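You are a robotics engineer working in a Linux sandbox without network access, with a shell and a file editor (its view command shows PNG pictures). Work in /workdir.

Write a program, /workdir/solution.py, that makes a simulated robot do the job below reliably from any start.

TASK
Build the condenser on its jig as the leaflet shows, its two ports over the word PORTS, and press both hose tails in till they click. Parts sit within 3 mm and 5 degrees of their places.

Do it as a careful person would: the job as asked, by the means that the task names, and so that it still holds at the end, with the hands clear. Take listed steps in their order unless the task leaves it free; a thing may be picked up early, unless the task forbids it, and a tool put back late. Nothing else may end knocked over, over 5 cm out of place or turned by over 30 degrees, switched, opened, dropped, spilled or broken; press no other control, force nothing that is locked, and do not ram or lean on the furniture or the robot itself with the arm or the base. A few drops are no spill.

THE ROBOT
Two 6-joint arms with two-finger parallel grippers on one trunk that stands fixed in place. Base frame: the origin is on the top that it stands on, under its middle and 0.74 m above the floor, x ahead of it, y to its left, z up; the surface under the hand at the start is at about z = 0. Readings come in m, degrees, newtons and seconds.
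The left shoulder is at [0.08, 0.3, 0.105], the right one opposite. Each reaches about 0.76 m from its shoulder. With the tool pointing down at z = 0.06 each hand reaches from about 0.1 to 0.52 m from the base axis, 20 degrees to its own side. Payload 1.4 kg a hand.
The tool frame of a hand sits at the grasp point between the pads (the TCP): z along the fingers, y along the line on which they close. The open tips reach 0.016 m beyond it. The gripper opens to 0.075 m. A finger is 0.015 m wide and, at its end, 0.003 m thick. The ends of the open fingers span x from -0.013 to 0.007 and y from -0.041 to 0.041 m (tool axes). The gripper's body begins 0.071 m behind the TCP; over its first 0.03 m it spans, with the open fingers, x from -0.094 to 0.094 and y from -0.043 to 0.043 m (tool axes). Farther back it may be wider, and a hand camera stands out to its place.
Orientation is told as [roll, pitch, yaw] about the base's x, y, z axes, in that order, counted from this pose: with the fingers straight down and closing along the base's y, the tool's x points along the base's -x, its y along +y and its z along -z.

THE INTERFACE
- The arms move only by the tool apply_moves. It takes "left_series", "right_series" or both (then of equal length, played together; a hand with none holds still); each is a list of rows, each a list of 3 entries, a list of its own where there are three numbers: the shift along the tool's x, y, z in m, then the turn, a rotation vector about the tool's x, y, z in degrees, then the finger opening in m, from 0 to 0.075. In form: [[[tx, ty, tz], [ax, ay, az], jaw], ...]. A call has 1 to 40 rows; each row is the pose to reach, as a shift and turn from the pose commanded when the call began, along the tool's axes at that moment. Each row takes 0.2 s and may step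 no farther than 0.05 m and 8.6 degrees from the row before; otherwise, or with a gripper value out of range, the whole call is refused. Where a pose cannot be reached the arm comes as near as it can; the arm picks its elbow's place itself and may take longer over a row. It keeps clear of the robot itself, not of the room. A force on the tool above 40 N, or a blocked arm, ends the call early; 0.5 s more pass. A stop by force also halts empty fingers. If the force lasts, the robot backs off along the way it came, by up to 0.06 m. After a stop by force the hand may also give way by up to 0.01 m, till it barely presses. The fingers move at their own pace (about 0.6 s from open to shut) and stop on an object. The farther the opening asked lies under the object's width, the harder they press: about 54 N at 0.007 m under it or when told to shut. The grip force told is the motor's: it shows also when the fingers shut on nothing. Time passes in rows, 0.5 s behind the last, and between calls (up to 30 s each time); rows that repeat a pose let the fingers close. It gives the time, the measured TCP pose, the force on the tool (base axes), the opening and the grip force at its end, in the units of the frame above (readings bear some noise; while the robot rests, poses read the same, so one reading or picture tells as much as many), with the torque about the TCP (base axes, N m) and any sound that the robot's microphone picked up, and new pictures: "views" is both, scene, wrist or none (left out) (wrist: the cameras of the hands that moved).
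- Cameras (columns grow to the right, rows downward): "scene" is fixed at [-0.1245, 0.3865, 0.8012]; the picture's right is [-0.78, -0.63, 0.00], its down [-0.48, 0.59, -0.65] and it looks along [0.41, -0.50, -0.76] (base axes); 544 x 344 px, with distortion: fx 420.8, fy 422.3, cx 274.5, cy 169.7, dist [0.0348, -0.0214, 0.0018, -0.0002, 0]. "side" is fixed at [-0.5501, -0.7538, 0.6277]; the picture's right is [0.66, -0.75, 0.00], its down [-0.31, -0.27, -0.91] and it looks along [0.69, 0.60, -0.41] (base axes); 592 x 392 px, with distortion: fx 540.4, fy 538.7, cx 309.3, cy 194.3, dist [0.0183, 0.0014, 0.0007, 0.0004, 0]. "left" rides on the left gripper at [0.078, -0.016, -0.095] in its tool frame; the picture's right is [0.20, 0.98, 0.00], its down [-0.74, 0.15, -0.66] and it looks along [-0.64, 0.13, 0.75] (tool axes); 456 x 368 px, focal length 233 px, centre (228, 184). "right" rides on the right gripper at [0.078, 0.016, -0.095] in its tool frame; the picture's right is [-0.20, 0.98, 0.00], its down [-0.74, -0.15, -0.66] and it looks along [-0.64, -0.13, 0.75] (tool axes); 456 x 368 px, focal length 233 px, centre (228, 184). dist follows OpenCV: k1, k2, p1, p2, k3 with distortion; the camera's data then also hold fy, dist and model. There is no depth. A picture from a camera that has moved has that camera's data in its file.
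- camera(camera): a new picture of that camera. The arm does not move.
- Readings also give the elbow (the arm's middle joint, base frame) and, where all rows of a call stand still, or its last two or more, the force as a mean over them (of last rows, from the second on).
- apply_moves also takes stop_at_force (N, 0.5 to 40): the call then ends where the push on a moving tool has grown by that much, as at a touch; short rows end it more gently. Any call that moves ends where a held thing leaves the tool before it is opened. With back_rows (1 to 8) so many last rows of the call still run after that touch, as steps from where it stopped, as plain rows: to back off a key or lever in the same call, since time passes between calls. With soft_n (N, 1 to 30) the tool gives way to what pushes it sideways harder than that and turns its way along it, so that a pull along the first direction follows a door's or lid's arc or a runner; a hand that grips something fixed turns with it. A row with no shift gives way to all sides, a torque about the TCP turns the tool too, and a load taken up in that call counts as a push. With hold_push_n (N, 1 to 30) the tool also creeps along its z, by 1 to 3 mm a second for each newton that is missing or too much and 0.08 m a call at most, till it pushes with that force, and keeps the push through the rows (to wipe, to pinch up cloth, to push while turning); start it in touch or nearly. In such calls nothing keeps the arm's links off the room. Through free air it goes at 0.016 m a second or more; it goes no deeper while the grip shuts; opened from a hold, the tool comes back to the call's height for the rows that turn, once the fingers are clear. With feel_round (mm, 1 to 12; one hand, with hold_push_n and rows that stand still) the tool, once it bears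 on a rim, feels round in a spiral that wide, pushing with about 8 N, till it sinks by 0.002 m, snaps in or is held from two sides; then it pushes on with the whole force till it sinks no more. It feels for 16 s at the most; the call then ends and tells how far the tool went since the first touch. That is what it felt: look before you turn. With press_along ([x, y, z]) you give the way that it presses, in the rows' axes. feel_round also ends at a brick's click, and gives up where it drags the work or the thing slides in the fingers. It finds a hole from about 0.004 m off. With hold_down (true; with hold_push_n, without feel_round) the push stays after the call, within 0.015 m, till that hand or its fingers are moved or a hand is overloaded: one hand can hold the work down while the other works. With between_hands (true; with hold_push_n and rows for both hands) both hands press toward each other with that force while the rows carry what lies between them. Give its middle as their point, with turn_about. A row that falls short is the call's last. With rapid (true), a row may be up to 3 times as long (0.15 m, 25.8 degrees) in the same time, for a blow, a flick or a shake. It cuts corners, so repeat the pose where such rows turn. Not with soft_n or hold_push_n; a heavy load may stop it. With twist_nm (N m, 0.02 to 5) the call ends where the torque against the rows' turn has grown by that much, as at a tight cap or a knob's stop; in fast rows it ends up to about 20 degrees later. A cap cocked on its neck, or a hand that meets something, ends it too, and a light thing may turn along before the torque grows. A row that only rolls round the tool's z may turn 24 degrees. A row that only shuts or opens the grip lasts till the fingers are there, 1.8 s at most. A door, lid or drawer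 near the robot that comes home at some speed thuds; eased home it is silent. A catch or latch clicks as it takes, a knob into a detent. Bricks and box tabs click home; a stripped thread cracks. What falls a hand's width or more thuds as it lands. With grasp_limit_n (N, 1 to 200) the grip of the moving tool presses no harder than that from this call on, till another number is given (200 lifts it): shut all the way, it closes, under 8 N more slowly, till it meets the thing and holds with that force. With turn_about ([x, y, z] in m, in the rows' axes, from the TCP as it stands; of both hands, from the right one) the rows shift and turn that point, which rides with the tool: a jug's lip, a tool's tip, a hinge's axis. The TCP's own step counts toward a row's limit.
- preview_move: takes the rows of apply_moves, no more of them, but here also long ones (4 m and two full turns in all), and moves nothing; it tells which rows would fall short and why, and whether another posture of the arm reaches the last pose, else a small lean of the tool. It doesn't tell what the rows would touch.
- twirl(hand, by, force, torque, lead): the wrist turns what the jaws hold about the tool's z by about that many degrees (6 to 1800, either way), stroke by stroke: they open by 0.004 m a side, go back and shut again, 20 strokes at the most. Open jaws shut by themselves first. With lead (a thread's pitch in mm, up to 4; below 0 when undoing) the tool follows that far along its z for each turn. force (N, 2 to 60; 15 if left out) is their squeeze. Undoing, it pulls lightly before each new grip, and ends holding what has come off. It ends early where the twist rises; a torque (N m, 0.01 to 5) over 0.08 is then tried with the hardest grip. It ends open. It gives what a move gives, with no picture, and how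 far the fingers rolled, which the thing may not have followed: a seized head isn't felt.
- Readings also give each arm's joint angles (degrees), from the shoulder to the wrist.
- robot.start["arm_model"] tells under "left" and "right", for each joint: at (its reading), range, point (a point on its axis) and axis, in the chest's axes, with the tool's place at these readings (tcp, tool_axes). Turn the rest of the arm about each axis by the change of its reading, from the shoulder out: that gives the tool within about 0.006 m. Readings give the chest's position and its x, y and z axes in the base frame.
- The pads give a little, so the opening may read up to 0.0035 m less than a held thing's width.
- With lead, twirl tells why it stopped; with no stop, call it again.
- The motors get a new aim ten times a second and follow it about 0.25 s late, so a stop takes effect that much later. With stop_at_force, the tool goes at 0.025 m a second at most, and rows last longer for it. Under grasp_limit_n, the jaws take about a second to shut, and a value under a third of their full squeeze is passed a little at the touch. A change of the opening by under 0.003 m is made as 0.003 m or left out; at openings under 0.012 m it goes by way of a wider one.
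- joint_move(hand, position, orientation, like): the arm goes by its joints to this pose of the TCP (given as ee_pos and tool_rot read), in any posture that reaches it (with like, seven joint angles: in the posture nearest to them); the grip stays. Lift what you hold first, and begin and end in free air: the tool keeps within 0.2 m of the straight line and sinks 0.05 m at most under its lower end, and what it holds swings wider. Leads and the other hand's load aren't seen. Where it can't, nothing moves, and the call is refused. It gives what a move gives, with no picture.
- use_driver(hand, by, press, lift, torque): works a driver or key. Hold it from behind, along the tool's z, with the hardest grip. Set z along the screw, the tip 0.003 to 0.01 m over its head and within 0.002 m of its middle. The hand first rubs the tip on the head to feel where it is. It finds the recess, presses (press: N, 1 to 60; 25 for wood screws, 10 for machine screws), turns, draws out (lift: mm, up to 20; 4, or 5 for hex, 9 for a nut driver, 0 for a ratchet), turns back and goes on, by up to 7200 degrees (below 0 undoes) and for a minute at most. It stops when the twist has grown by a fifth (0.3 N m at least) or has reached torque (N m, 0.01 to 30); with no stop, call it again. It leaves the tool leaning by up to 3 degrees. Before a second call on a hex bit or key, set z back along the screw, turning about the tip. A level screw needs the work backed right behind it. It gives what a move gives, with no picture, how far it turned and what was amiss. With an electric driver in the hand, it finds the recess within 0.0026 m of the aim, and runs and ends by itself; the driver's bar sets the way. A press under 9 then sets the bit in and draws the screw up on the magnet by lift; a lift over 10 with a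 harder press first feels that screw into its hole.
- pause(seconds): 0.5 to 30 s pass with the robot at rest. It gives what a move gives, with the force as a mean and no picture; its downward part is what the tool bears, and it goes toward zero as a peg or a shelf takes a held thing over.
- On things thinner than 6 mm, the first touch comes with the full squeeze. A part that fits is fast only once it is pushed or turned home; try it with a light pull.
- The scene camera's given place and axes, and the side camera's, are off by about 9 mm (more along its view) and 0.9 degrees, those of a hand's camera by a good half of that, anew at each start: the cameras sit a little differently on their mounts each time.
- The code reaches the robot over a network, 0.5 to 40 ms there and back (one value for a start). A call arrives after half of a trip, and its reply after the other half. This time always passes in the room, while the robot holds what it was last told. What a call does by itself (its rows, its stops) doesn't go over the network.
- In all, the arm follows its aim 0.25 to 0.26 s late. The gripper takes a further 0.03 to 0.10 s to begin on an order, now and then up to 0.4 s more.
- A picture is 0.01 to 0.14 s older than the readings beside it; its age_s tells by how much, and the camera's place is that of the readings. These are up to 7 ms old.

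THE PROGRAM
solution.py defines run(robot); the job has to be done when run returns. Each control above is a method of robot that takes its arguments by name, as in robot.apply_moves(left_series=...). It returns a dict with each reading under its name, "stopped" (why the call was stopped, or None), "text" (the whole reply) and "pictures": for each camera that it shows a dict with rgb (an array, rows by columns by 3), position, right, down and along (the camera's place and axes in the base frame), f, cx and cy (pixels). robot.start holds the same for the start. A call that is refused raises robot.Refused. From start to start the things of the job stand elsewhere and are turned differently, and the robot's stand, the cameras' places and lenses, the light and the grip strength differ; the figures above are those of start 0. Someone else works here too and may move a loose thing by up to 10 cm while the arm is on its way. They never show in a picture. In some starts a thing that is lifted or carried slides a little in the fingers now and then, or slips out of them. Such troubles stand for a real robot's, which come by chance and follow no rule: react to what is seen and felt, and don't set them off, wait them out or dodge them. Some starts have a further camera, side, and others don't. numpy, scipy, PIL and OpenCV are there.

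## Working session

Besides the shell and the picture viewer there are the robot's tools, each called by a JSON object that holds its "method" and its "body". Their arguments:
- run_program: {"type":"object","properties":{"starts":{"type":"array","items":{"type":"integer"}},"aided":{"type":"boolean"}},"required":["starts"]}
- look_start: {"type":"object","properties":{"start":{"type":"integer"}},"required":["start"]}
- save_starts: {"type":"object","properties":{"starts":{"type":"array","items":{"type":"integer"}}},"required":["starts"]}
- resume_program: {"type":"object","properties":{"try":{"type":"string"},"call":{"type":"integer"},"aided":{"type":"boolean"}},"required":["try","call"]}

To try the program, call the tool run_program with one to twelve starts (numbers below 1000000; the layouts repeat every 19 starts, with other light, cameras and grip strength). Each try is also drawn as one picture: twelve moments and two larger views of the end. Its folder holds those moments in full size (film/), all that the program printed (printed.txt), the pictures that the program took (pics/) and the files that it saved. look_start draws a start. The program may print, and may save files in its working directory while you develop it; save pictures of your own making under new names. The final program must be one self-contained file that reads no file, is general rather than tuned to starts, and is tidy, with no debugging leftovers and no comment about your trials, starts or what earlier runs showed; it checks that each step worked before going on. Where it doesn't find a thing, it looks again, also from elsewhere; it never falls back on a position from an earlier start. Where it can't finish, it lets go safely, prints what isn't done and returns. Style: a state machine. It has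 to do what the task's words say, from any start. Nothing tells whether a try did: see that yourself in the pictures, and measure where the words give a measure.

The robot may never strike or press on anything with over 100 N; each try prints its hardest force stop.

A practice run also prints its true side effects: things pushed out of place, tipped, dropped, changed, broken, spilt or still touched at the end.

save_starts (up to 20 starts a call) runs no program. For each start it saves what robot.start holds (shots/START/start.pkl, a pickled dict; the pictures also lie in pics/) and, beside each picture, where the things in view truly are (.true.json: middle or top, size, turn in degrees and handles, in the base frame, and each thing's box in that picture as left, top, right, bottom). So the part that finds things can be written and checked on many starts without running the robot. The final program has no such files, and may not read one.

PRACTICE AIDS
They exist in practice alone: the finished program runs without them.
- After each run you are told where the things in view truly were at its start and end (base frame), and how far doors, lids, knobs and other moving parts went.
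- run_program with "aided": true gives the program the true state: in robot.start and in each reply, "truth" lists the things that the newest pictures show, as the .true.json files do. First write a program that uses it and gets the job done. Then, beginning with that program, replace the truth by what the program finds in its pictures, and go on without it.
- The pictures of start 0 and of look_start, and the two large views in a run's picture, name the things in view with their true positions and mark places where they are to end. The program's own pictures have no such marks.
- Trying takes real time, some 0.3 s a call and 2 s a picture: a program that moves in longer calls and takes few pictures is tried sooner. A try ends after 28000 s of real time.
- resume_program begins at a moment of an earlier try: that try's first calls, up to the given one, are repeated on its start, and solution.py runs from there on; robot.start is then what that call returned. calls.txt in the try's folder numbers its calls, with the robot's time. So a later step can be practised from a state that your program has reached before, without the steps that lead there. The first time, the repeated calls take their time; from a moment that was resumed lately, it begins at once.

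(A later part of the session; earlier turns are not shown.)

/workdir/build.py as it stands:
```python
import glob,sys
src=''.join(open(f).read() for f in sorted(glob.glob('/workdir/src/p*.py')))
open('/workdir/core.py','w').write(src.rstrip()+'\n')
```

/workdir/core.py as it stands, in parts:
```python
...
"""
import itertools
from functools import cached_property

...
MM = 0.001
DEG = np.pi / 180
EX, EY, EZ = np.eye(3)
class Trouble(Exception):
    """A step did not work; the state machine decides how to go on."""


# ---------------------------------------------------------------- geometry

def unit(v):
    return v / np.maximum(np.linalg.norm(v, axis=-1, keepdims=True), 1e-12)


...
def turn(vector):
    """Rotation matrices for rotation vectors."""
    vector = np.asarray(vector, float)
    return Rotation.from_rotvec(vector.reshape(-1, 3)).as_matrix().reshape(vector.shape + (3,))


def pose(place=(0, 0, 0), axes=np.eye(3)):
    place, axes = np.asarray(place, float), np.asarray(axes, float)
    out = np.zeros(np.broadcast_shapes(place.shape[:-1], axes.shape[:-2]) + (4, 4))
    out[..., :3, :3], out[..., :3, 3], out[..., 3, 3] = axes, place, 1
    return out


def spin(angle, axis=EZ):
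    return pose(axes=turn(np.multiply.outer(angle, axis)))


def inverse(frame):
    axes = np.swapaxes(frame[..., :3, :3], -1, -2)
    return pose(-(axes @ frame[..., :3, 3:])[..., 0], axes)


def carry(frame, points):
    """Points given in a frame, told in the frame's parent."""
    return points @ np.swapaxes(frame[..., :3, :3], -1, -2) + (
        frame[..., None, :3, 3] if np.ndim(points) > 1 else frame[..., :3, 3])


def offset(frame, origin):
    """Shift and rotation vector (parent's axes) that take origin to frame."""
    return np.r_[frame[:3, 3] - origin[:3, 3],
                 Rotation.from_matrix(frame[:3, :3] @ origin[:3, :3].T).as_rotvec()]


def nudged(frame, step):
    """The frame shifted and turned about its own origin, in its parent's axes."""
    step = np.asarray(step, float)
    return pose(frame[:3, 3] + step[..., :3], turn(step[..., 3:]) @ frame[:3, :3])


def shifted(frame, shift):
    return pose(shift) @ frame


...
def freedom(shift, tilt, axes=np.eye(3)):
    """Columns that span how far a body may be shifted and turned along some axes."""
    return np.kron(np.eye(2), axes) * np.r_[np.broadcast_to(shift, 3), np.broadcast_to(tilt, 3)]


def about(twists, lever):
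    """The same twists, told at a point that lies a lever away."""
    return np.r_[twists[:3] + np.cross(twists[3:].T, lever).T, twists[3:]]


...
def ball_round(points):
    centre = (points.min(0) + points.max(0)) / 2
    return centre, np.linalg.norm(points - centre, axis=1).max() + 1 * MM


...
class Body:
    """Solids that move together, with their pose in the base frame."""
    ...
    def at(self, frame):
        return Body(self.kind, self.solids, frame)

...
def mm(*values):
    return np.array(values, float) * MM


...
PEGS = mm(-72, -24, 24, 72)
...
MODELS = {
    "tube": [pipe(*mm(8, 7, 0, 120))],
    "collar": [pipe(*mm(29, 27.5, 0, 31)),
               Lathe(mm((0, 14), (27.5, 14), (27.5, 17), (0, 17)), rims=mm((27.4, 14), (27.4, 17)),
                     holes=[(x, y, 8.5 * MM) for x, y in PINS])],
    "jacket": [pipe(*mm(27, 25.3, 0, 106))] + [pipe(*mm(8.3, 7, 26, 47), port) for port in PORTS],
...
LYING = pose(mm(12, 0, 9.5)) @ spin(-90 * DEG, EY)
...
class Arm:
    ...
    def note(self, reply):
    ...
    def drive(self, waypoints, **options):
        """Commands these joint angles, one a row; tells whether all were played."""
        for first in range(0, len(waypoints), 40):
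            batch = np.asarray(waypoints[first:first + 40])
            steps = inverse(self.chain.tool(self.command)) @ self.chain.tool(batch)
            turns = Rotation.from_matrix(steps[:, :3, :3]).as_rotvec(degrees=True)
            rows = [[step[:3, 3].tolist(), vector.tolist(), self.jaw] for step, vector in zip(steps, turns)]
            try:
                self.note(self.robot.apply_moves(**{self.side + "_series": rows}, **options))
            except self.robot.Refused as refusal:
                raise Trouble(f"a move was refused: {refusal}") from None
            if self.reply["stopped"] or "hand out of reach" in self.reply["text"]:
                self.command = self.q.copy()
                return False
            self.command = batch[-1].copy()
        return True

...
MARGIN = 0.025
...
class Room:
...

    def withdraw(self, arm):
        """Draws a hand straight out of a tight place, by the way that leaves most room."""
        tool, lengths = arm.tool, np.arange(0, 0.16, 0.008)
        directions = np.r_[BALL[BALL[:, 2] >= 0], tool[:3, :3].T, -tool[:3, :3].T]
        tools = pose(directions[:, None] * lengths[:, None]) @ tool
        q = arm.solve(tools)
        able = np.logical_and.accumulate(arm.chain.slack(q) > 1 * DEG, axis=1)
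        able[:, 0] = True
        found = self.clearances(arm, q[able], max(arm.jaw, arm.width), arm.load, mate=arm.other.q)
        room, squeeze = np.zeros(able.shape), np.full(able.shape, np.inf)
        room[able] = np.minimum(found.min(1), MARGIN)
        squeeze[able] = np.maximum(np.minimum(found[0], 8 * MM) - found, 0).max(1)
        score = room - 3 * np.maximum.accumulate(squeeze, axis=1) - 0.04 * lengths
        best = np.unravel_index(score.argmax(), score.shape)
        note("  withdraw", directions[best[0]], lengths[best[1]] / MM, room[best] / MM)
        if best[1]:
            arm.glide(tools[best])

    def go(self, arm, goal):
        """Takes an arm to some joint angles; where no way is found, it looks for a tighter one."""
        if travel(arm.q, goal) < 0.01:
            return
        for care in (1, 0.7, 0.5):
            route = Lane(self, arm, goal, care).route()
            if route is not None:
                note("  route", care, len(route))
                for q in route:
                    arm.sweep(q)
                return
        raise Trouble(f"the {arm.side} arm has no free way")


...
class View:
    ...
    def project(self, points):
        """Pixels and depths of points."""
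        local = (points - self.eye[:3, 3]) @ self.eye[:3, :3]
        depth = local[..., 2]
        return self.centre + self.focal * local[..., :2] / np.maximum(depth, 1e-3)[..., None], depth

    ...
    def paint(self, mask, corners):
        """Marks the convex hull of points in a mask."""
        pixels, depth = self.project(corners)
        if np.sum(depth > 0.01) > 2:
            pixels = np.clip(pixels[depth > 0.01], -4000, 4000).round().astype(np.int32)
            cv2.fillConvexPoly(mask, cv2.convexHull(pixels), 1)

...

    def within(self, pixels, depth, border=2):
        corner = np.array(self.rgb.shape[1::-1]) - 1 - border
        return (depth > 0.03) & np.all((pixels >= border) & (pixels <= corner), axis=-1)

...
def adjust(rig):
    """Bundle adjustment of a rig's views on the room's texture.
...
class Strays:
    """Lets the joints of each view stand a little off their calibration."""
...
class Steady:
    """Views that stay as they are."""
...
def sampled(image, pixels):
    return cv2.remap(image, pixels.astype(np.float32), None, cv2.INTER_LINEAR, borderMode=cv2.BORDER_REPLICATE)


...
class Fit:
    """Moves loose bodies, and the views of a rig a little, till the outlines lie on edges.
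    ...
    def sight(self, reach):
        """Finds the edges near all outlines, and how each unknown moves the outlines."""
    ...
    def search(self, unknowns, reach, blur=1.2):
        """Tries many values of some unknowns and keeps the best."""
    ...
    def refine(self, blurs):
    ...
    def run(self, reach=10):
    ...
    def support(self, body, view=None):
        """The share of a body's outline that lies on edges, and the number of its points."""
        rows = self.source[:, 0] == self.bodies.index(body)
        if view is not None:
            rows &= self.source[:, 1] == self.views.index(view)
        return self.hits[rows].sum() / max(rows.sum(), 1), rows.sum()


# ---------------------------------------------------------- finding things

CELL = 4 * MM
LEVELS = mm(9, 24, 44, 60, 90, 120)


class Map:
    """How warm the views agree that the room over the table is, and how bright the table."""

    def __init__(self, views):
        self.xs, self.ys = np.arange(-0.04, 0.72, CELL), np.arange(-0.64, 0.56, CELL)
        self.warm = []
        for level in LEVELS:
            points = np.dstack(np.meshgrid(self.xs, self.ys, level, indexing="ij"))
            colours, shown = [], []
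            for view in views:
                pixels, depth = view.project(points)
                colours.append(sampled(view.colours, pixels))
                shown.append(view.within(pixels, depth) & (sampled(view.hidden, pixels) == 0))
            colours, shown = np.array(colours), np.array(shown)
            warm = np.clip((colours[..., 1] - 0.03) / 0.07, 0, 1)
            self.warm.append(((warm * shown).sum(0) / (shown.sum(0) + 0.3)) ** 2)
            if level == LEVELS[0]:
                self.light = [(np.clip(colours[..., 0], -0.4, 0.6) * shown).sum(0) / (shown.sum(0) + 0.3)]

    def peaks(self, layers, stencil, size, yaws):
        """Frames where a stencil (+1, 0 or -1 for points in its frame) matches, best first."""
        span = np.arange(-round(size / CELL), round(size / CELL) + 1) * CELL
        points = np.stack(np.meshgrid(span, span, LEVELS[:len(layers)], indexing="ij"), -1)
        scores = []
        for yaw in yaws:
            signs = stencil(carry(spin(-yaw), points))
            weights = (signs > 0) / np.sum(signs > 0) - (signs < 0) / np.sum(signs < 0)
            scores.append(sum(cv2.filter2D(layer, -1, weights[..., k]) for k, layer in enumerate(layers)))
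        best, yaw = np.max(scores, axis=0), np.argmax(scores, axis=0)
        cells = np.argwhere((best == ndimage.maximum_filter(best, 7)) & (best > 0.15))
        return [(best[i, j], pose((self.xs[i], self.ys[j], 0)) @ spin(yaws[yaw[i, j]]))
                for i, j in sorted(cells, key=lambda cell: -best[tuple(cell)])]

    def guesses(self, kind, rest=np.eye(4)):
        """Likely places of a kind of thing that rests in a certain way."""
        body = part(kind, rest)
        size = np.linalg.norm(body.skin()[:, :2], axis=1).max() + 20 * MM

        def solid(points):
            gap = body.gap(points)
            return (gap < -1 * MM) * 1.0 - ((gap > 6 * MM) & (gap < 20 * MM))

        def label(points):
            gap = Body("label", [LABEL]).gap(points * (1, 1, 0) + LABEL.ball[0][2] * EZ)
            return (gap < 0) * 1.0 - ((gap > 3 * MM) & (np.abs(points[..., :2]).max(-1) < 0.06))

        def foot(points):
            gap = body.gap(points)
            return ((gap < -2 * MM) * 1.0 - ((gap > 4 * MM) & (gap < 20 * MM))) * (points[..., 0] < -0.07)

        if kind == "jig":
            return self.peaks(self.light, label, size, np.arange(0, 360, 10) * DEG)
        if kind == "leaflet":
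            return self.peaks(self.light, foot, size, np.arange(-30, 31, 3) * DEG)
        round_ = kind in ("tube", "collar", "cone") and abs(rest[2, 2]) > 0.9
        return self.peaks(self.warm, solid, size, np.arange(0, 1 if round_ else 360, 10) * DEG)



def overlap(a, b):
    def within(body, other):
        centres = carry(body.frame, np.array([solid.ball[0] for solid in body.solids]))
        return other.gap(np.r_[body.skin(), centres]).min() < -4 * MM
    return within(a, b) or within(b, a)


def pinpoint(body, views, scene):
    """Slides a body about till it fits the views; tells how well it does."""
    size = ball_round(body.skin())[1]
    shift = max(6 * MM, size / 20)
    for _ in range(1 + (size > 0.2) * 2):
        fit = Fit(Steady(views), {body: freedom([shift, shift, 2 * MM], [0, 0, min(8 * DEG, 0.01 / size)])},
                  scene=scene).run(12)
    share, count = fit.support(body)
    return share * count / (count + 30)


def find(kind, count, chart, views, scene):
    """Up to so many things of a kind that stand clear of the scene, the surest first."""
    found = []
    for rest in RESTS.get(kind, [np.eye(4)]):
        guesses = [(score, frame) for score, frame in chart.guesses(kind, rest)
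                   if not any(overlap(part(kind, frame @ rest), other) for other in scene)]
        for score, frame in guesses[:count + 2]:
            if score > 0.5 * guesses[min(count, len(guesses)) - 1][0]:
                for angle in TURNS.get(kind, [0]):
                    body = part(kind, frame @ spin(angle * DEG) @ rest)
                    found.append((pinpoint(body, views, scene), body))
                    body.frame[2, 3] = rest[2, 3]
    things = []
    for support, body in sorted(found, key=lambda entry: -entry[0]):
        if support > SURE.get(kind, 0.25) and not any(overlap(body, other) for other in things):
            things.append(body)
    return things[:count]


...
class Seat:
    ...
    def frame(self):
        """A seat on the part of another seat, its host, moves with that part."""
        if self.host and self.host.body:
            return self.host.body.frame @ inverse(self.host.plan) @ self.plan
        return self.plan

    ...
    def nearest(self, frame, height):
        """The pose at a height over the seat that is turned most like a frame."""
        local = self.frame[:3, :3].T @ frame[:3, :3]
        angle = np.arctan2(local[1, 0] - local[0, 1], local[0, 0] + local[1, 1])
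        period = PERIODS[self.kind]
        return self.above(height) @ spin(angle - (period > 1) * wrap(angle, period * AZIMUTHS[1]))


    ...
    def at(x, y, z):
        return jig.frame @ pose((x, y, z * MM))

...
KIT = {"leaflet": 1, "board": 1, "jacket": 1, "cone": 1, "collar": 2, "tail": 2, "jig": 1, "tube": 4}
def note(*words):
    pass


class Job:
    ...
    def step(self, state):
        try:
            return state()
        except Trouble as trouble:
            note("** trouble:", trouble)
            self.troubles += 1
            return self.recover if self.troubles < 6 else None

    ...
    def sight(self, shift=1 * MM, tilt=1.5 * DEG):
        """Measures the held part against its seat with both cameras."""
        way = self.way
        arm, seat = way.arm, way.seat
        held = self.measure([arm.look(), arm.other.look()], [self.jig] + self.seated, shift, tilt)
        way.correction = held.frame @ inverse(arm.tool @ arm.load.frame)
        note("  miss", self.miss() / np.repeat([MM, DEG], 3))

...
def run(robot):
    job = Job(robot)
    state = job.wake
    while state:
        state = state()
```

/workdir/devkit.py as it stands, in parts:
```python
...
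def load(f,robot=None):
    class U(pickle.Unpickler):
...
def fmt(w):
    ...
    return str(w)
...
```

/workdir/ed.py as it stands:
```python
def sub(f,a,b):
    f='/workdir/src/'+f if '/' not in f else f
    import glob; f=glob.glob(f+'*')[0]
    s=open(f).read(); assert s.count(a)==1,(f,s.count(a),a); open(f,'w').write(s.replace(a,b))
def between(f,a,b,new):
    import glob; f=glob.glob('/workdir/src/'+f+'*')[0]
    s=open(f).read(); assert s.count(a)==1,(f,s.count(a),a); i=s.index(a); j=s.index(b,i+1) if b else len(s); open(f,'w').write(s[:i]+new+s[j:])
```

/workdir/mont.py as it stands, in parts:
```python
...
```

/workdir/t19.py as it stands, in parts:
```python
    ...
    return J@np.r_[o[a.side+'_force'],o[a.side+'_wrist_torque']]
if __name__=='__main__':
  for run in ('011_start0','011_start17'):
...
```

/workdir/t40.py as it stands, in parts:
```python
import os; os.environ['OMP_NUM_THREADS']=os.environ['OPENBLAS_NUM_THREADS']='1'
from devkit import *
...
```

```bash
cd /workdir && cat > t41.py <<'EOF'
import os; os.environ['OMP_NUM_THREADS']=os.environ['OPENBLAS_NUM_THREADS']='1'
from devkit import *
def in_fingers(tool,body,shift,tilt):
    across,axis=tool[:3,1],body.frame[:3,2]
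    turns=np.c_[across,axis,np.cross(across,axis)]*[tilt,tilt,tilt/4]
    return about(block_diag(tool[:3,:3]*[shift,0.7*MM,shift],turns),body.place-tool[:3,3])
def tried(view,held,scene,slide,swing,shift,tilt):
    tool=view.tool; down=-EZ+tool[:3,1]*tool[2,1]
    b=held.at(shifted(tool@spin(swing,EY)@inverse(tool)@held.frame,slide*unit(down)))
    f=Fit(Steady([view]),{b:in_fingers(tool,b,shift,tilt)},scene=scene).run(14)
    s,c=f.support(b); return s*c/(c+30),b,c
if __name__=='__main__':
  for st in sys.argv[1:]:
    last=None
    for f in sorted(glob.glob(f'runs/{st}/fit/*.pkl')):
        fit,a=load(f)
        if not fit.riders: continue
        held=list(fit.riders)[0]; view=fit.views[0]; scene=[b for b in fit.scene if b is not held]
        if len(fit.views)>1 and last==2: continue
        last=len(fit.views)
        t=time.time()
        base=tried(view,held,scene,0,0,1*MM,0.7*DEG)
        R=[tried(view,held,scene,s,0,3*MM,2*DEG) for s in mm(0,7,14,21,28,35)]
        k=max(range(len(R)),key=lambda i:R[i][0])
        o=offset(R[k][1].frame,held.frame)/np.repeat([MM,DEG],3)
        print(st[4:],f[-12:-4],len(fit.views),held.kind,'%.2f'%base[0],base[2],fmt(np.array([r[0] for r in R])),fmt(o.round()),'%.1f'%(time.time()-t),'<<<' if R[k][0]>base[0]+0.03 else '')
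EOF
(python3 t41.py 028_start3 028_start4 > /tmp/a.txt &  python3 t41.py 028_start8 028_start7 > /tmp/b.txt; wait); cat /tmp/a.txt /tmp/b.txt
```

```text
start3 0082_003 1 tube 0.50 149 [0.56 0.54 0.44 0.42 0.41 0.39] [-2 -3 1 -1 1 -1] 0.3 <<<
start3 0088_004 2 tube 0.53 148 [0.57 0.55 0.46 0.47 0.46 0.44] [-2 -1 0 -1 2 0] 0.3 <<<
start3 0138_012 1 tube 0.46 145 [0.53 0.52 0.43 0.41 0.4 0.39] [-1 -2 -1 -1 1 0] 0.3 <<<
start3 0143_013 2 tube 0.57 122 [0.61 0.59 0.48 0.46 0.47 0.45] [-5 1 0 1 3 -1] 0.3 <<<
start3 0207_026 1 tube 0.57 145 [0.59 0.59 0.47 0.47 0.46 0.45] [-2 -2 1 -1 2 -1] 0.3 
start3 0213_027 2 tube 0.46 109 [0.49 0.49 0.34 0.34 0.34 0.31] [-2 -5 0 -2 1 0] 0.3 <<<
start3 0244_034 1 tube 0.60 119 [0.62 0.62 0.5 0.49 0.46 0.45] [3 0 0 1 -2 0] 0.2 
start3 0250_035 2 tube 0.61 104 [0.61 0.62 0.46 0.45 0.42 0.4] [0 -2 0 0 0 0] 0.3 
start3 0279_041 1 collar 0.53 548 [0.53 0.53 0.53 0.22 0.16 0.16] [0 1 -2 2 1 0] 0.7 
start3 0285_042 2 collar 0.42 559 [0.42 0.42 0.41 0.21 0.17 0.19] [0 0 2 1 0 0] 0.7 
start3 0326_049 1 jacket 0.45 362 [0.45 0.42 0.2 0.21 0.22 0.23] [0 0 0 0 0 0] 0.6 
start3 0331_050 2 jacket 0.42 362 [0.42 0.4 0.22 0.22 0.21 0.24] [0 0 0 0 0 0] 0.6 
start3 0389_059 1 tail 0.40 157 [0.42 0.41 0.09 0.09 0.03 0.01] [0 -1 0 -2 0 -1] 0.3 
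start3 0395_060 2 tail 0.35 157 [0.37 0.37 0.1 0.09 0.1 0.07] [-1 -1 1 -1 0 0] 0.4 
start3 0439_069 1 tail 0.41 120 [0.41 0.42 0.41 0.11 0.1 0.09] [-1 -1 -2 0 0 0] 0.3 
start3 0462_073 1 tail 0.39 151 [0.41 0.41 0.08 0.08 0.09 0.07] [-1 -2 -2 -1 -1 1] 0.3 
start3 0467_074 2 tail 0.32 149 [0.32 0.32 0.1 0.1 0.1 0.12] [-1 -1 0 -1 0 -1] 0.3 
start3 0537_087 1 collar 0.50 564 [0.51 0.51 0.45 0.22 0.22 0.15] [-1 1 1 1 1 0] 0.6 
start3 0543_088 2 collar 0.44 567 [0.44 0.41 0.42 0.22 0.22 0.19] [0 0 1 -1 0 0] 0.6 
start3 0608_102 1 cone 0.51 193 [0.53 0.52 0.1 0.06 0.05 0.03] [0 -1 0 1 2 0] 0.4 
start3 0613_103 2 cone 0.45 194 [0.47 0.47 0.18 0.1 0.09 0.05] [-1 0 -1 -1 2 0] 0.4 
start4 0080_004 1 tube 0.45 144 [0.52 0.52 0.4 0.38 0.38 0.37] [-4 5 0 1 2 1] 0.3 <<<
start4 0087_005 2 tube 0.41 145 [0.47 0.47 0.33 0.32 0.3 0.29] [-4 4 0 2 2 0] 0.3 <<<
start4 0129_012 1 tube 0.59 116 [0.6 0.47 0.45 0.44 0.43 0.4] [1 -2 1 0 0 0] 0.3 
start4 0134_013 2 tube 0.66 100 [0.66 0.66 0.49 0.48 0.45 0.44] [0 0 0 0 0 0] 0.2 
start4 0170_020 1 tube 0.61 129 [0.64 0.63 0.48 0.46 0.43 0.42] [0 -1 1 0 1 0] 0.3 
start4 0176_021 2 tube 0.56 111 [0.56 0.56 0.39 0.36 0.33 0.31] [-1 -4 0 -1 0 0] 0.3 
start4 0277_028 1 tube 0.64 109 [0.66 0.65 0.57 0.55 0.46 0.45] [2 1 0 1 -1 0] 0.2 
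start4 0284_029 2 tube 0.64 98 [0.64 0.64 0.56 0.54 0.44 0.43] [0 -1 0 0 0 0] 0.3 
start4 0318_036 1 collar 0.43 583 [0.44 0.43 0.44 0.17 0.16 0.13] [-1 0 2 -1 2 0] 0.6 
start4 0323_037 2 collar 0.44 581 [0.44 0.44 0.44 0.24 0.15 0.17] [0 1 0 0 0 0] 0.6 
start4 0369_044 1 jacket 0.16 334 [0.27 0.22 0.27 0.23 0.46 0.45] [-8 -3 -29 0 1 1] 0.5 <<<
start4 0374_045 2 jacket 0.21 335 [0.32 0.24 0.29 0.49 0.48 0.48] [-6 1 -29 0 1 0] 0.5 <<<
start8 0079_004 1 tube 0.33 138 [0.37 0.37 0.28 0.26 0.25 0.24] [-5 3 0 2 3 1] 0.3 <<<
start8 0084_005 2 tube 0.52 136 [0.55 0.55 0.46 0.43 0.43 0.43] [-2 2 0 2 2 1] 0.3 
start8 0138_014 1 tube 0.49 149 [0.54 0.54 0.4 0.41 0.41 0.39] [-1 -4 0 -2 1 -1] 0.3 <<<
start8 0144_015 2 tube 0.48 104 [0.5 0.51 0.37 0.37 0.36 0.34] [1 0 0 0 1 0] 0.3 
start8 0191_023 1 tube 0.55 144 [0.55 0.55 0.46 0.42 0.41 0.41] [-2 -4 0 -1 1 -1] 0.3 
start8 0197_024 2 tube 0.46 100 [0.47 0.47 0.33 0.32 0.29 0.28] [-1 -3 0 0 0 0] 0.2 
start8 0234_031 1 tube 0.51 133 [0.56 0.55 0.48 0.46 0.45 0.44] [-1 -1 0 1 1 0] 0.2 <<<
start8 0241_032 2 tube 0.53 111 [0.58 0.58 0.44 0.42 0.42 0.4] [1 -7 0 -1 0 0] 0.2 <<<
start8 0278_041 1 collar 0.51 529 [0.52 0.52 0.5 0.43 0.19 0.16] [0 0 0 1 1 0] 0.6 
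start8 0283_042 2 collar 0.43 524 [0.43 0.43 0.39 0.27 0.18 0.16] [0 0 1 0 -1 0] 0.6 
start8 0335_051 1 jacket 0.41 371 [0.41 0.41 0.17 0.17 0.17 0.17] [0 0 0 0 0 0] 0.6 
start8 0406_055 1 jacket 0.14 348 [0.2 0.23 0.2 0.45 0.46 0.46] [-3 2 -28 2 0 -2] 0.7 <<<
start8 0411_056 2 jacket 0.17 367 [0.24 0.24 0.2 0.45 0.49 0.43] [-2 2 -27 2 2 -3] 0.5 <<<
start7 0079_004 1 tube 0.52 137 [0.56 0.56 0.43 0.41 0.43 0.42] [-2 3 0 1 2 0] 0.3 <<<
start7 0084_005 2 tube 0.54 137 [0.56 0.56 0.42 0.4 0.39 0.38] [-1 2 0 2 1 0] 0.3 
start7 0138_014 1 tube 0.45 150 [0.48 0.47 0.35 0.35 0.35 0.34] [-1 -2 0 -2 1 -1] 0.3 <<<
start7 0144_015 2 tube 0.52 120 [0.58 0.59 0.45 0.44 0.43 0.41] [2 -1 -1 0 2 0] 0.3 <<<
start7 0178_022 1 tube 0.51 134 [0.55 0.54 0.43 0.42 0.41 0.38] [-1 -2 1 0 1 0] 0.2 <<<
start7 0183_023 2 tube 0.48 120 [0.48 0.49 0.35 0.32 0.31 0.28] [-1 -5 0 -1 0 0] 0.3 
start7 0282_030 1 tube 0.54 108 [0.58 0.5 0.49 0.41 0.41 0.39] [1 1 1 1 -1 1] 0.2 <<<
start7 0289_031 2 tube 0.60 100 [0.6 0.6 0.5 0.41 0.38 0.39] [0 0 0 0 0 0] 0.3 
start7 0326_038 1 collar 0.42 533 [0.42 0.42 0.41 0.22 0.17 0.14] [-1 1 0 0 1 -1] 0.7 
start7 0331_039 2 collar 0.41 532 [0.41 0.41 0.39 0.23 0.19 0.13] [0 0 0 0 1 0] 0.6 
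start7 0395_051 1 jacket 0.39 368 [0.39 0.44 0.18 0.19 0.2 0.21] [0 -1 0 0 -1 0] 0.6 <<<
start7 0400_052 2 jacket 0.37 368 [0.37 0.38 0.2 0.22 0.22 0.23] [1 0 0 0 -1 0] 0.6 
start7 0457_063 1 tail 0.32 150 [0.35 0.34 0.1 0.09 0.04 0.05] [0 -1 0 -1 0 -1] 0.3 
start7 0463_064 2 tail 0.29 150 [0.3 0.3 0.13 0.1 0.14 0.13] [0 0 0 -1 0 -1] 0.3 
start7 0566_075 1 tail 0.34 161 [0.36 0.36 0.36 0.24 0.21 0.12] [0 -1 -2 -1 1 0] 0.3 
start7 0592_079 1 tail 0.46 154 [0.45 0.45 0.1 0.09 0.05 0.06] [0 0 0 1 0 0] 0.3 
start7 0598_080 2 tail 0.45 154 [0.46 0.45 0.11 0.11 0.08 0.05] [0 0 0 0 0 0] 0.4 
start7 0640_089 1 collar 0.50 574 [0.5 0.5 0.5 0.2 0.19 0.15] [0 0 0 -1 -1 1] 0.6 
start7 0647_090 2 collar 0.45 577 [0.45 0.45 0.46 0.23 0.17 0.16] [-1 0 -1 0 2 1] 0.7 
start7 0682_098 1 cone 0.49 191 [0.49 0.49 0.15 0.08 0.08 0.02] [1 1 0 0 0 0] 0.3 
start7 0687_099 2 cone 0.39 196 [0.42 0.38 0.11 0.06 0.07 0.04] [-2 -1 1 -1 3 0] 0.3 <<<
```

```bash
cd /workdir && cp -r src src_029 && cat > e1.py <<'EOF'
from ed import *
# --- head
sub('p0','import itertools\nfrom functools','import heapq\nimport itertools\nfrom collections import Counter\nfrom functools')
sub('p0','''    """A step did not work; the state machine decides how to go on."""
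''','''    """A step did not work; the state machine decides how to go on."""


class NoWay(Trouble):
    """An arm has not moved, since no free way was found for it."""
''')
sub('p0','return pose(frame[:3, 3] + step[..., :3], turn(step[..., 3:]) @ frame[:3, :3])','return pose(frame[..., :3, 3] + step[..., :3], turn(step[..., 3:]) @ frame[..., :3, :3])')
# --- parts
between('p2','LYING = ',None,'''LYING = pose(mm(12, 0, 9.5)) @ spin(-90 * DEG, EY)      # a hose tail on a flat of its hexagon
# Parts that look the same when they are turned end for end.
FLIPS = {kind: pose(length * MM * EZ) @ spin(np.pi, EX)
         for kind, length in (("tube", 120), ("collar", 31), ("jacket", 106))}
# The angles from upright at which parts come to rest, and for some how they are then rolled.
SLOPES = {"tube": [90], "collar": [0, 180, 90], "jacket": [0, 180, 90], "cone": [0, 90, 108.8], "tail": [90]}
ROLLS = {"jacket": [-65.5, 65.5], "tail": range(0, 360, 60)}


def part(kind, frame=np.eye(4)):
    return Body(kind, MODELS[kind], frame)


def rest_on_table(body):
    """Where a part is found nearly at rest on the table, sets it right there."""
    axis, skin = body.frame[:3, 2], body.skin()
    if skin[:, 2].min() < 4 * MM:
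        miss = min(np.array(SLOPES[body.kind]) * DEG - np.arccos(np.clip(axis[2], -1, 1)), key=abs)
        if abs(miss) < 4 * DEG:
            centre = pose(skin.mean(0))
            body.frame = centre @ spin(miss, unit(np.cross(EZ, axis))) @ inverse(centre) @ body.frame
        body.frame = shifted(body.frame, -body.skin()[:, 2].min() * EZ)

''')
# --- arm
sub('p3','''            if self.reply["stopped"] or "hand out of reach" in self.reply["text"]:
                self.command = self.q.copy()
                return False
            self.command = batch[-1].copy()
''','''            stopped = self.reply["stopped"] or "hand out of reach" in self.reply["text"]
            self.command = (self.q if stopped else batch[-1]).copy()
            if self.load and self.width < 5 * MM:
                kind, self.load = self.load.kind, None
                raise Trouble(f"the {kind} has slipped out of the fingers")
            if stopped:
                return False
''')
# --- room
sub('p4','raise Trouble(f"the {arm.side} arm has no free way")','raise NoWay(f"the {arm.side} arm has no free way")')
sub('p4','''    def withdraw(self, arm):
        """Draws a hand straight out of a tight place, by the way that leaves most room."""''','''    def withdraw(self, arm, rise=0.0):
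        """Draws a hand straight out of a tight place, by the way that leaves most room.

        rise is what height counts for, beside room."""''')
sub('p4','room[able] = np.minimum(found.min(1), MARGIN)','room[able] = np.minimum(found.min(1), MARGIN) + rise * np.minimum(found[:, 0], self.cruise)')
# --- view
sub('p5','''    def within(self, pixels, depth, border=2):''','''    def covered(self, bodies):
        """Where the robot or one of these bodies is in the picture."""
        mask = np.zeros_like(self.hidden)
        for body in bodies:
            for solid in body.solids:
                self.paint(mask, carry(body.frame, solid.skin))
        return self.hidden | cv2.dilate(mask, np.ones((5, 5), np.uint8))

    def within(self, pixels, depth, border=2):''')
# --- fit
sub('p6','''        return self.hits[rows].sum() / max(rows.sum(), 1), rows.sum()
''','''        return self.hits[rows].sum() / max(rows.sum(), 1), rows.sum()

    def score(self, body):
        """A body's support, which counts for less where little of it is seen."""
        share, count = self.support(body)
        return share * count / (count + 30)


def steady(views, marks, scene):
    """Corrects each view by the known bodies that it shows."""
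    for view in views:
        fit = Fit(Strays([view], 1.5), {}, marks, scene)
        fit.sight(8)
        fit.search(np.arange(6), 8)
        fit.refine([1.5, 1, 0.8])


def in_fingers(tool, body, shift, tilt):
    """The freedom of a held body: it may slide and swing between the pads, and turn about its axis."""
    across, axis = tool[:3, 1], body.frame[:3, 2]
    turns = np.c_[across, axis, np.cross(across, axis)] * [tilt, tilt, tilt / 4]
    return about(block_diag(tool[:3, :3] * [shift, 0.7 * MM, shift], turns), body.place - tool[:3, 3])


def find_in_fingers(view, load, scene):
    """Looks for a hand's load in that hand's picture, also where it may have slid or swung to.

    Returns how well it fits there, and the load in the tool frame."""
    tool = view.tool
    down = unit(tool[2, 1] * tool[:3, 1] - EZ)

    def tried(slide, swing):
        held = load.at(shifted(tool @ spin(swing * DEG, EY) @ load.frame, slide * MM * down))
        fit = Fit(Steady([view]), {held: in_fingers(tool, held, 3 * MM, 2 * DEG)}, scene=scene).run(14)
        return fit.score(held) - 0.04 * bool(slide or swing), held.at(inverse(tool) @ held.frame)

    found = [tried(slide, 0) for slide in range(-7, 36, 7)]
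    if best_of(found)[0] < 0.3:
        found += [tried(slide, swing) for slide in range(0, 31, 10) for swing in range(-84, 85, 7) if swing]
    return best_of(found)


def best_of(entries):
    return max(entries, key=lambda entry: entry[0])
''')
# --- find
between('p7','class Map:','    def peaks(','''class Map:
    """How warm the views agree that the room over the table is, and how bright the table.

    What the known bodies cover in a view does not count."""

    def __init__(self, views, levels=LEVELS, known=()):
        self.xs, self.ys = np.arange(-0.04, 0.72, CELL), np.arange(-0.64, 0.56, CELL)
        self.levels, self.warm = levels, []
        masks = [view.covered(known) for view in views]
        for level in levels:
            points = np.dstack(np.meshgrid(self.xs, self.ys, level, indexing="ij"))
            colours, shown = [], []
            for view, mask in zip(views, masks):
                pixels, depth = view.project(points)
                colours.append(sampled(view.colours, pixels))
                shown.append(view.within(pixels, depth) & (sampled(mask, pixels) == 0))
            colours, shown = np.array(colours), np.array(shown)
            warm = np.clip((colours[..., 1] - 0.03) / 0.07, 0, 1)
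            self.warm.append(((warm * shown).sum(0) / (shown.sum(0) + 0.3)) ** 2)
            if level == levels[0]:
                self.light = [(np.clip(colours[..., 0], -0.4, 0.6) * shown).sum(0) / (shown.sum(0) + 0.3)]

''')
sub('p7','LEVELS[:len(layers)]','self.levels[:len(layers)]')
sub('p7','LEVELS = mm(9, 24, 44, 60, 90, 120)\n','''LEVELS = mm(9, 24, 44, 60, 90, 120)
ALL_LEVELS = np.arange(CELL / 2, 0.2, CELL)
RESTS = {"tail": LYING}
TURNS = {"collar": [0, 30, 60], "tail": [0, 180]}      # that the colour alone cannot tell apart
FOUND, SURE = 0.22, 0.33      # scores of a fit
''')
between('p7','''        return self.peaks(self.warm, solid, size''',None,'''        return self.peaks(self.warm, solid, size, np.arange(0, 1 if round_ else 360, 10) * DEG)

    def fillings(self, kind):
        """Poses, turned any way, in which a part best fills the largest warm heaps."""
        body, warm, chance = part(kind), np.dstack(self.warm), np.random.default_rng(0)
        corner = np.array([self.xs[0], self.ys[0], self.levels[0]])
        centre, radius = ball_round(body.skin())
        points = chance.uniform(-1, 1, (30000, 3)) * (radius + 10 * MM)
        gap = body.gap(centre + points)
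        inside, around = points[np.abs(gap + 3 * MM) < 2 * MM][:150], points[np.abs(gap - 7 * MM) < 3 * MM][:150]

        def warmth(frames, points):
            cells = (carry(frames, points) - corner) / CELL
            return ndimage.map_coordinates(warm, np.moveaxis(cells, -1, 0), order=0).mean(-1)

        heaps = ndimage.gaussian_filter(warm, 2) - ndimage.gaussian_filter(warm, 8)
        cells = np.argwhere((heaps == ndimage.maximum_filter(heaps, 13)) & (heaps > 0.1))
        found = []
        for cell in sorted(cells, key=lambda cell: -heaps[tuple(cell)])[:12]:
            best = pose(corner + CELL * cell)[None]
            for spread in (1, 0.4, 0.25, 0.15, 0.1, 0.06, 0.04, 0.02):
                steps = spread * chance.normal(size=(1500, 6)) * np.repeat([radius / 2, 2], 3)
                tries = np.r_[best, nudged(best[chance.integers(len(best), size=len(steps))], steps)]
                scores = warmth(tries, inside) - warmth(tries, around)
                best = tries[np.argsort(-scores)[:30]]
            found.append((scores.max(), best[0] @ pose(-centre)))
        return [frame for score, frame in sorted(found, key=lambda entry: -entry[0])[:3] if score > 0.15]


def overlap(a, b):
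    def within(body, other):
        centres = carry(body.frame, np.array([solid.ball[0] for solid in body.solids]))
        return other.gap(np.r_[body.skin(), centres]).min() < -4 * MM
    return within(a, b) or within(b, a)


def pinpoint(body, views, scene):
    """Slides a body about till it fits the views; tells how well it does."""
    size = ball_round(body.skin())[1]
    shift = max(6 * MM, size / 20)
    for _ in range(1 + (size > 0.2) * 2):
        fit = Fit(Steady(views), {body: freedom([shift, shift, 2 * MM], [0, 0, min(8 * DEG, 0.01 / size)])},
                  scene=scene).run(12)
    return fit.score(body)


def find(kind, count, chart, views, scene):
    """Up to so many things of a kind that stand in the usual way, clear of the scene."""
    found, rest = [], RESTS.get(kind, np.eye(4))
    guesses = [(score, frame) for score, frame in chart.guesses(kind, rest)
               if not any(overlap(part(kind, frame @ rest), other) for other in scene)]
    for score, frame in guesses[:count + 2]:
        if score > 0.5 * guesses[min(count, len(guesses)) - 1][0]:
            for angle in TURNS.get(kind, [0]):
                body = part(kind, frame @ spin(angle * DEG) @ rest)
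                found.append((pinpoint(body, views, scene), body))
                body.frame[2, 3] = rest[2, 3]
    note("find", kind, sorted([round(score, 2) for score, _ in found])[::-1])
    things = []
    for score, body in sorted(found, key=lambda entry: -entry[0]):
        if score > (SURE if kind in SLOPES else FOUND) and not any(overlap(body, other) for other in things):
            things.append(body)
    return things[:count]


def on_pegs(board, views, scene):
    """A board's pegs, and the tubes that stand on them."""
    frames = [board.frame @ pose((x, 0, 16 * MM)) for x in PEGS]
    tubes = [part("tube", frame) for frame in frames]
    scores = [pinpoint(tube.at(tube.frame), views, scene + [t for t in tubes if t is not tube]) for tube in tubes]
    note("pegs", scores)
    return [part("peg", frame) for frame in frames] + [tube for tube, score in zip(tubes, scores) if score > SURE]


def find_fallen(kind, chart, views, scene):
    """Where a part may lie or lean in any way: each place with how well it fits."""
    found, middle = [], pose(ball_round(MODELS[kind][0].skin)[0])
    turns = {"collar": spin(np.array(TURNS["collar"]) * DEG), "jacket": spin(np.arange(-24, 25, 12) * DEG),
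             "tail": [end @ spin(roll * DEG) for end in (np.eye(4), pose(mm(0, 0, 10)) @ spin(np.pi, EX))
                      for roll in (0, 30)]}
    for frame in chart.fillings(kind):
        for turned in turns.get(kind, [np.eye(4)]):
            body = part(kind, frame @ middle @ turned @ inverse(middle))
            for shift, tilt, reach in ((3 * MM, 5 * DEG, 12), (2 * MM, 3 * DEG, 6)):
                loose = about(freedom(shift, tilt), body.place - (body.frame @ middle)[:3, 3])
                fit = Fit(Steady(views), {body: loose}, scene=scene).run(reach)
            if not any(overlap(body, other) for other in scene):
                found.append((fit.score(body), body))
    return found


def find_in_seat(seat, like, highest, views, scene):
    """A seat's part, turned like a frame, at the height at which it fits best; and how well it does."""
    found = []
    for height in np.arange(0, highest + 6 * MM, 6 * MM):
        body = part(seat.kind, seat.nearest(like, height))
        fit = Fit(Steady(views), {body: freedom(2 * MM, 1 * DEG)}, scene=scene).run(10)
        found.append((fit.score(body) - 0.04 * (height > 0), body))
    note("  in seat", [(round(score, 2), round(seat.height(body.frame) / MM)) for score, body in found])
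    return best_of(found)
''')
EOF
python3 e1.py && python3 build.py && cat > t42.py <<'EOF'
import os; os.environ['OMP_NUM_THREADS']=os.environ['OPENBLAS_NUM_THREADS']='1'
from devkit import *
core.note=lambda *w: print(*[fmt(x) for x in w])
job,name,n=load(sys.argv[1]); kind=sys.argv[2]; views=job.views; room=job.room
t=time.time()
things=[job.jig]+job.seated
adjust(Strays(views,0.5)); chart=Map(views)
for k,count in KIT.items():
    count-=sum(t_.kind==k for t_ in things)
    if count>0: things+=find(k,count,chart,views,room.pole+room.feet+things)
    if k=='board': things+=on_pegs(things[-1],views,things)
print([b.kind for b in things],time.time()-t)
chart=Map(views,ALL_LEVELS,[b for b in things if b.kind!='jig']); print('map',time.time()-t)
cv2.imwrite('v/a.png',cv2.resize((np.max(chart.warm,0)*255).astype(np.uint8)[::-1,::-1],None,fx=3,fy=3))
F=find_fallen(kind,chart,views,things); print(time.time()-t)
for s,b in F: print('%.2f'%s,carry(b.frame,MODELS[kind][0].ball[0])/MM,b.frame[:3,2],b.skin()[:,2].min()/MM)
seat=next(s for s in job.seats if not s.body)
print(find_in_seat(seat,seat.frame,seat.entry,views,things)[0],time.time()-t)
EOF
python3 t42.py runs/028_start9/st/0387_study.pkl collar
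```

```text
find leaflet (0.41)
find board (0.64)
pegs (0.09 0.09 0.09 0.08)
find jacket (0.42 0.12 0.07)
find cone (0.53 0.12 0.09)
find collar (0.12 0.12 0.11 0.11 0.11 0.11)
find tail (0.4 0.34 0.22 0.2 0.13 0.11 0.11 0.08)
['jig', 'tube', 'tube', 'tube', 'tube', 'leaflet', 'board', 'peg', 'peg', 'peg', 'peg', 'jacket', 'cone', 'tail', 'tail'] 16.384220123291016
map 24.872384309768677
33.82835912704468
0.41 [233.74  73.16  30.15] [ 0.93 -0.37 -0.  ] 1.1788675196947664
0.40 [233.88  73.18  30.18] [ 0.93 -0.37  0.01] 1.2065027093271334
0.40 [233.77  73.18  30.12] [ 0.93 -0.37 -0.  ] 1.283430075976949
0.44 [301.95  23.65  29.55] [ 0.86  0.51 -0.02] 0.4173647067599248
0.43 [301.89  23.62  29.5 ] [ 0.86  0.51 -0.02] 0.3240883463643505
0.44 [301.9   23.59  29.55] [ 0.86  0.51 -0.02] 0.5706600067217557
0.08 [708.94 296.06 173.13] [-1.    0.07  0.05] 143.67337191746455
0.06 [701.68 295.18 171.89] [-0.99 -0.06 -0.11] 141.37221546282763
0.07 [702.39 297.   173.63] [-0.98 -0.18  0.06] 144.02665775983527
  in seat ((0.11 0) (0.03 6) (0.04 12) (0.06 17) (0.04 24) (0.04 27) (0.04 35) (0.02 42) (0.03 46) (0.03 54) (0.02 62) (0.03 68) (0.03 74) (0.01 78) (0.04 82) (0.02 90) (0.01 94) (0.03 98) (0.05 106) (0.05 111) (0.06 116) (0.04 124) (0.02 134))
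0.10599313806356468 44.40046715736389
```

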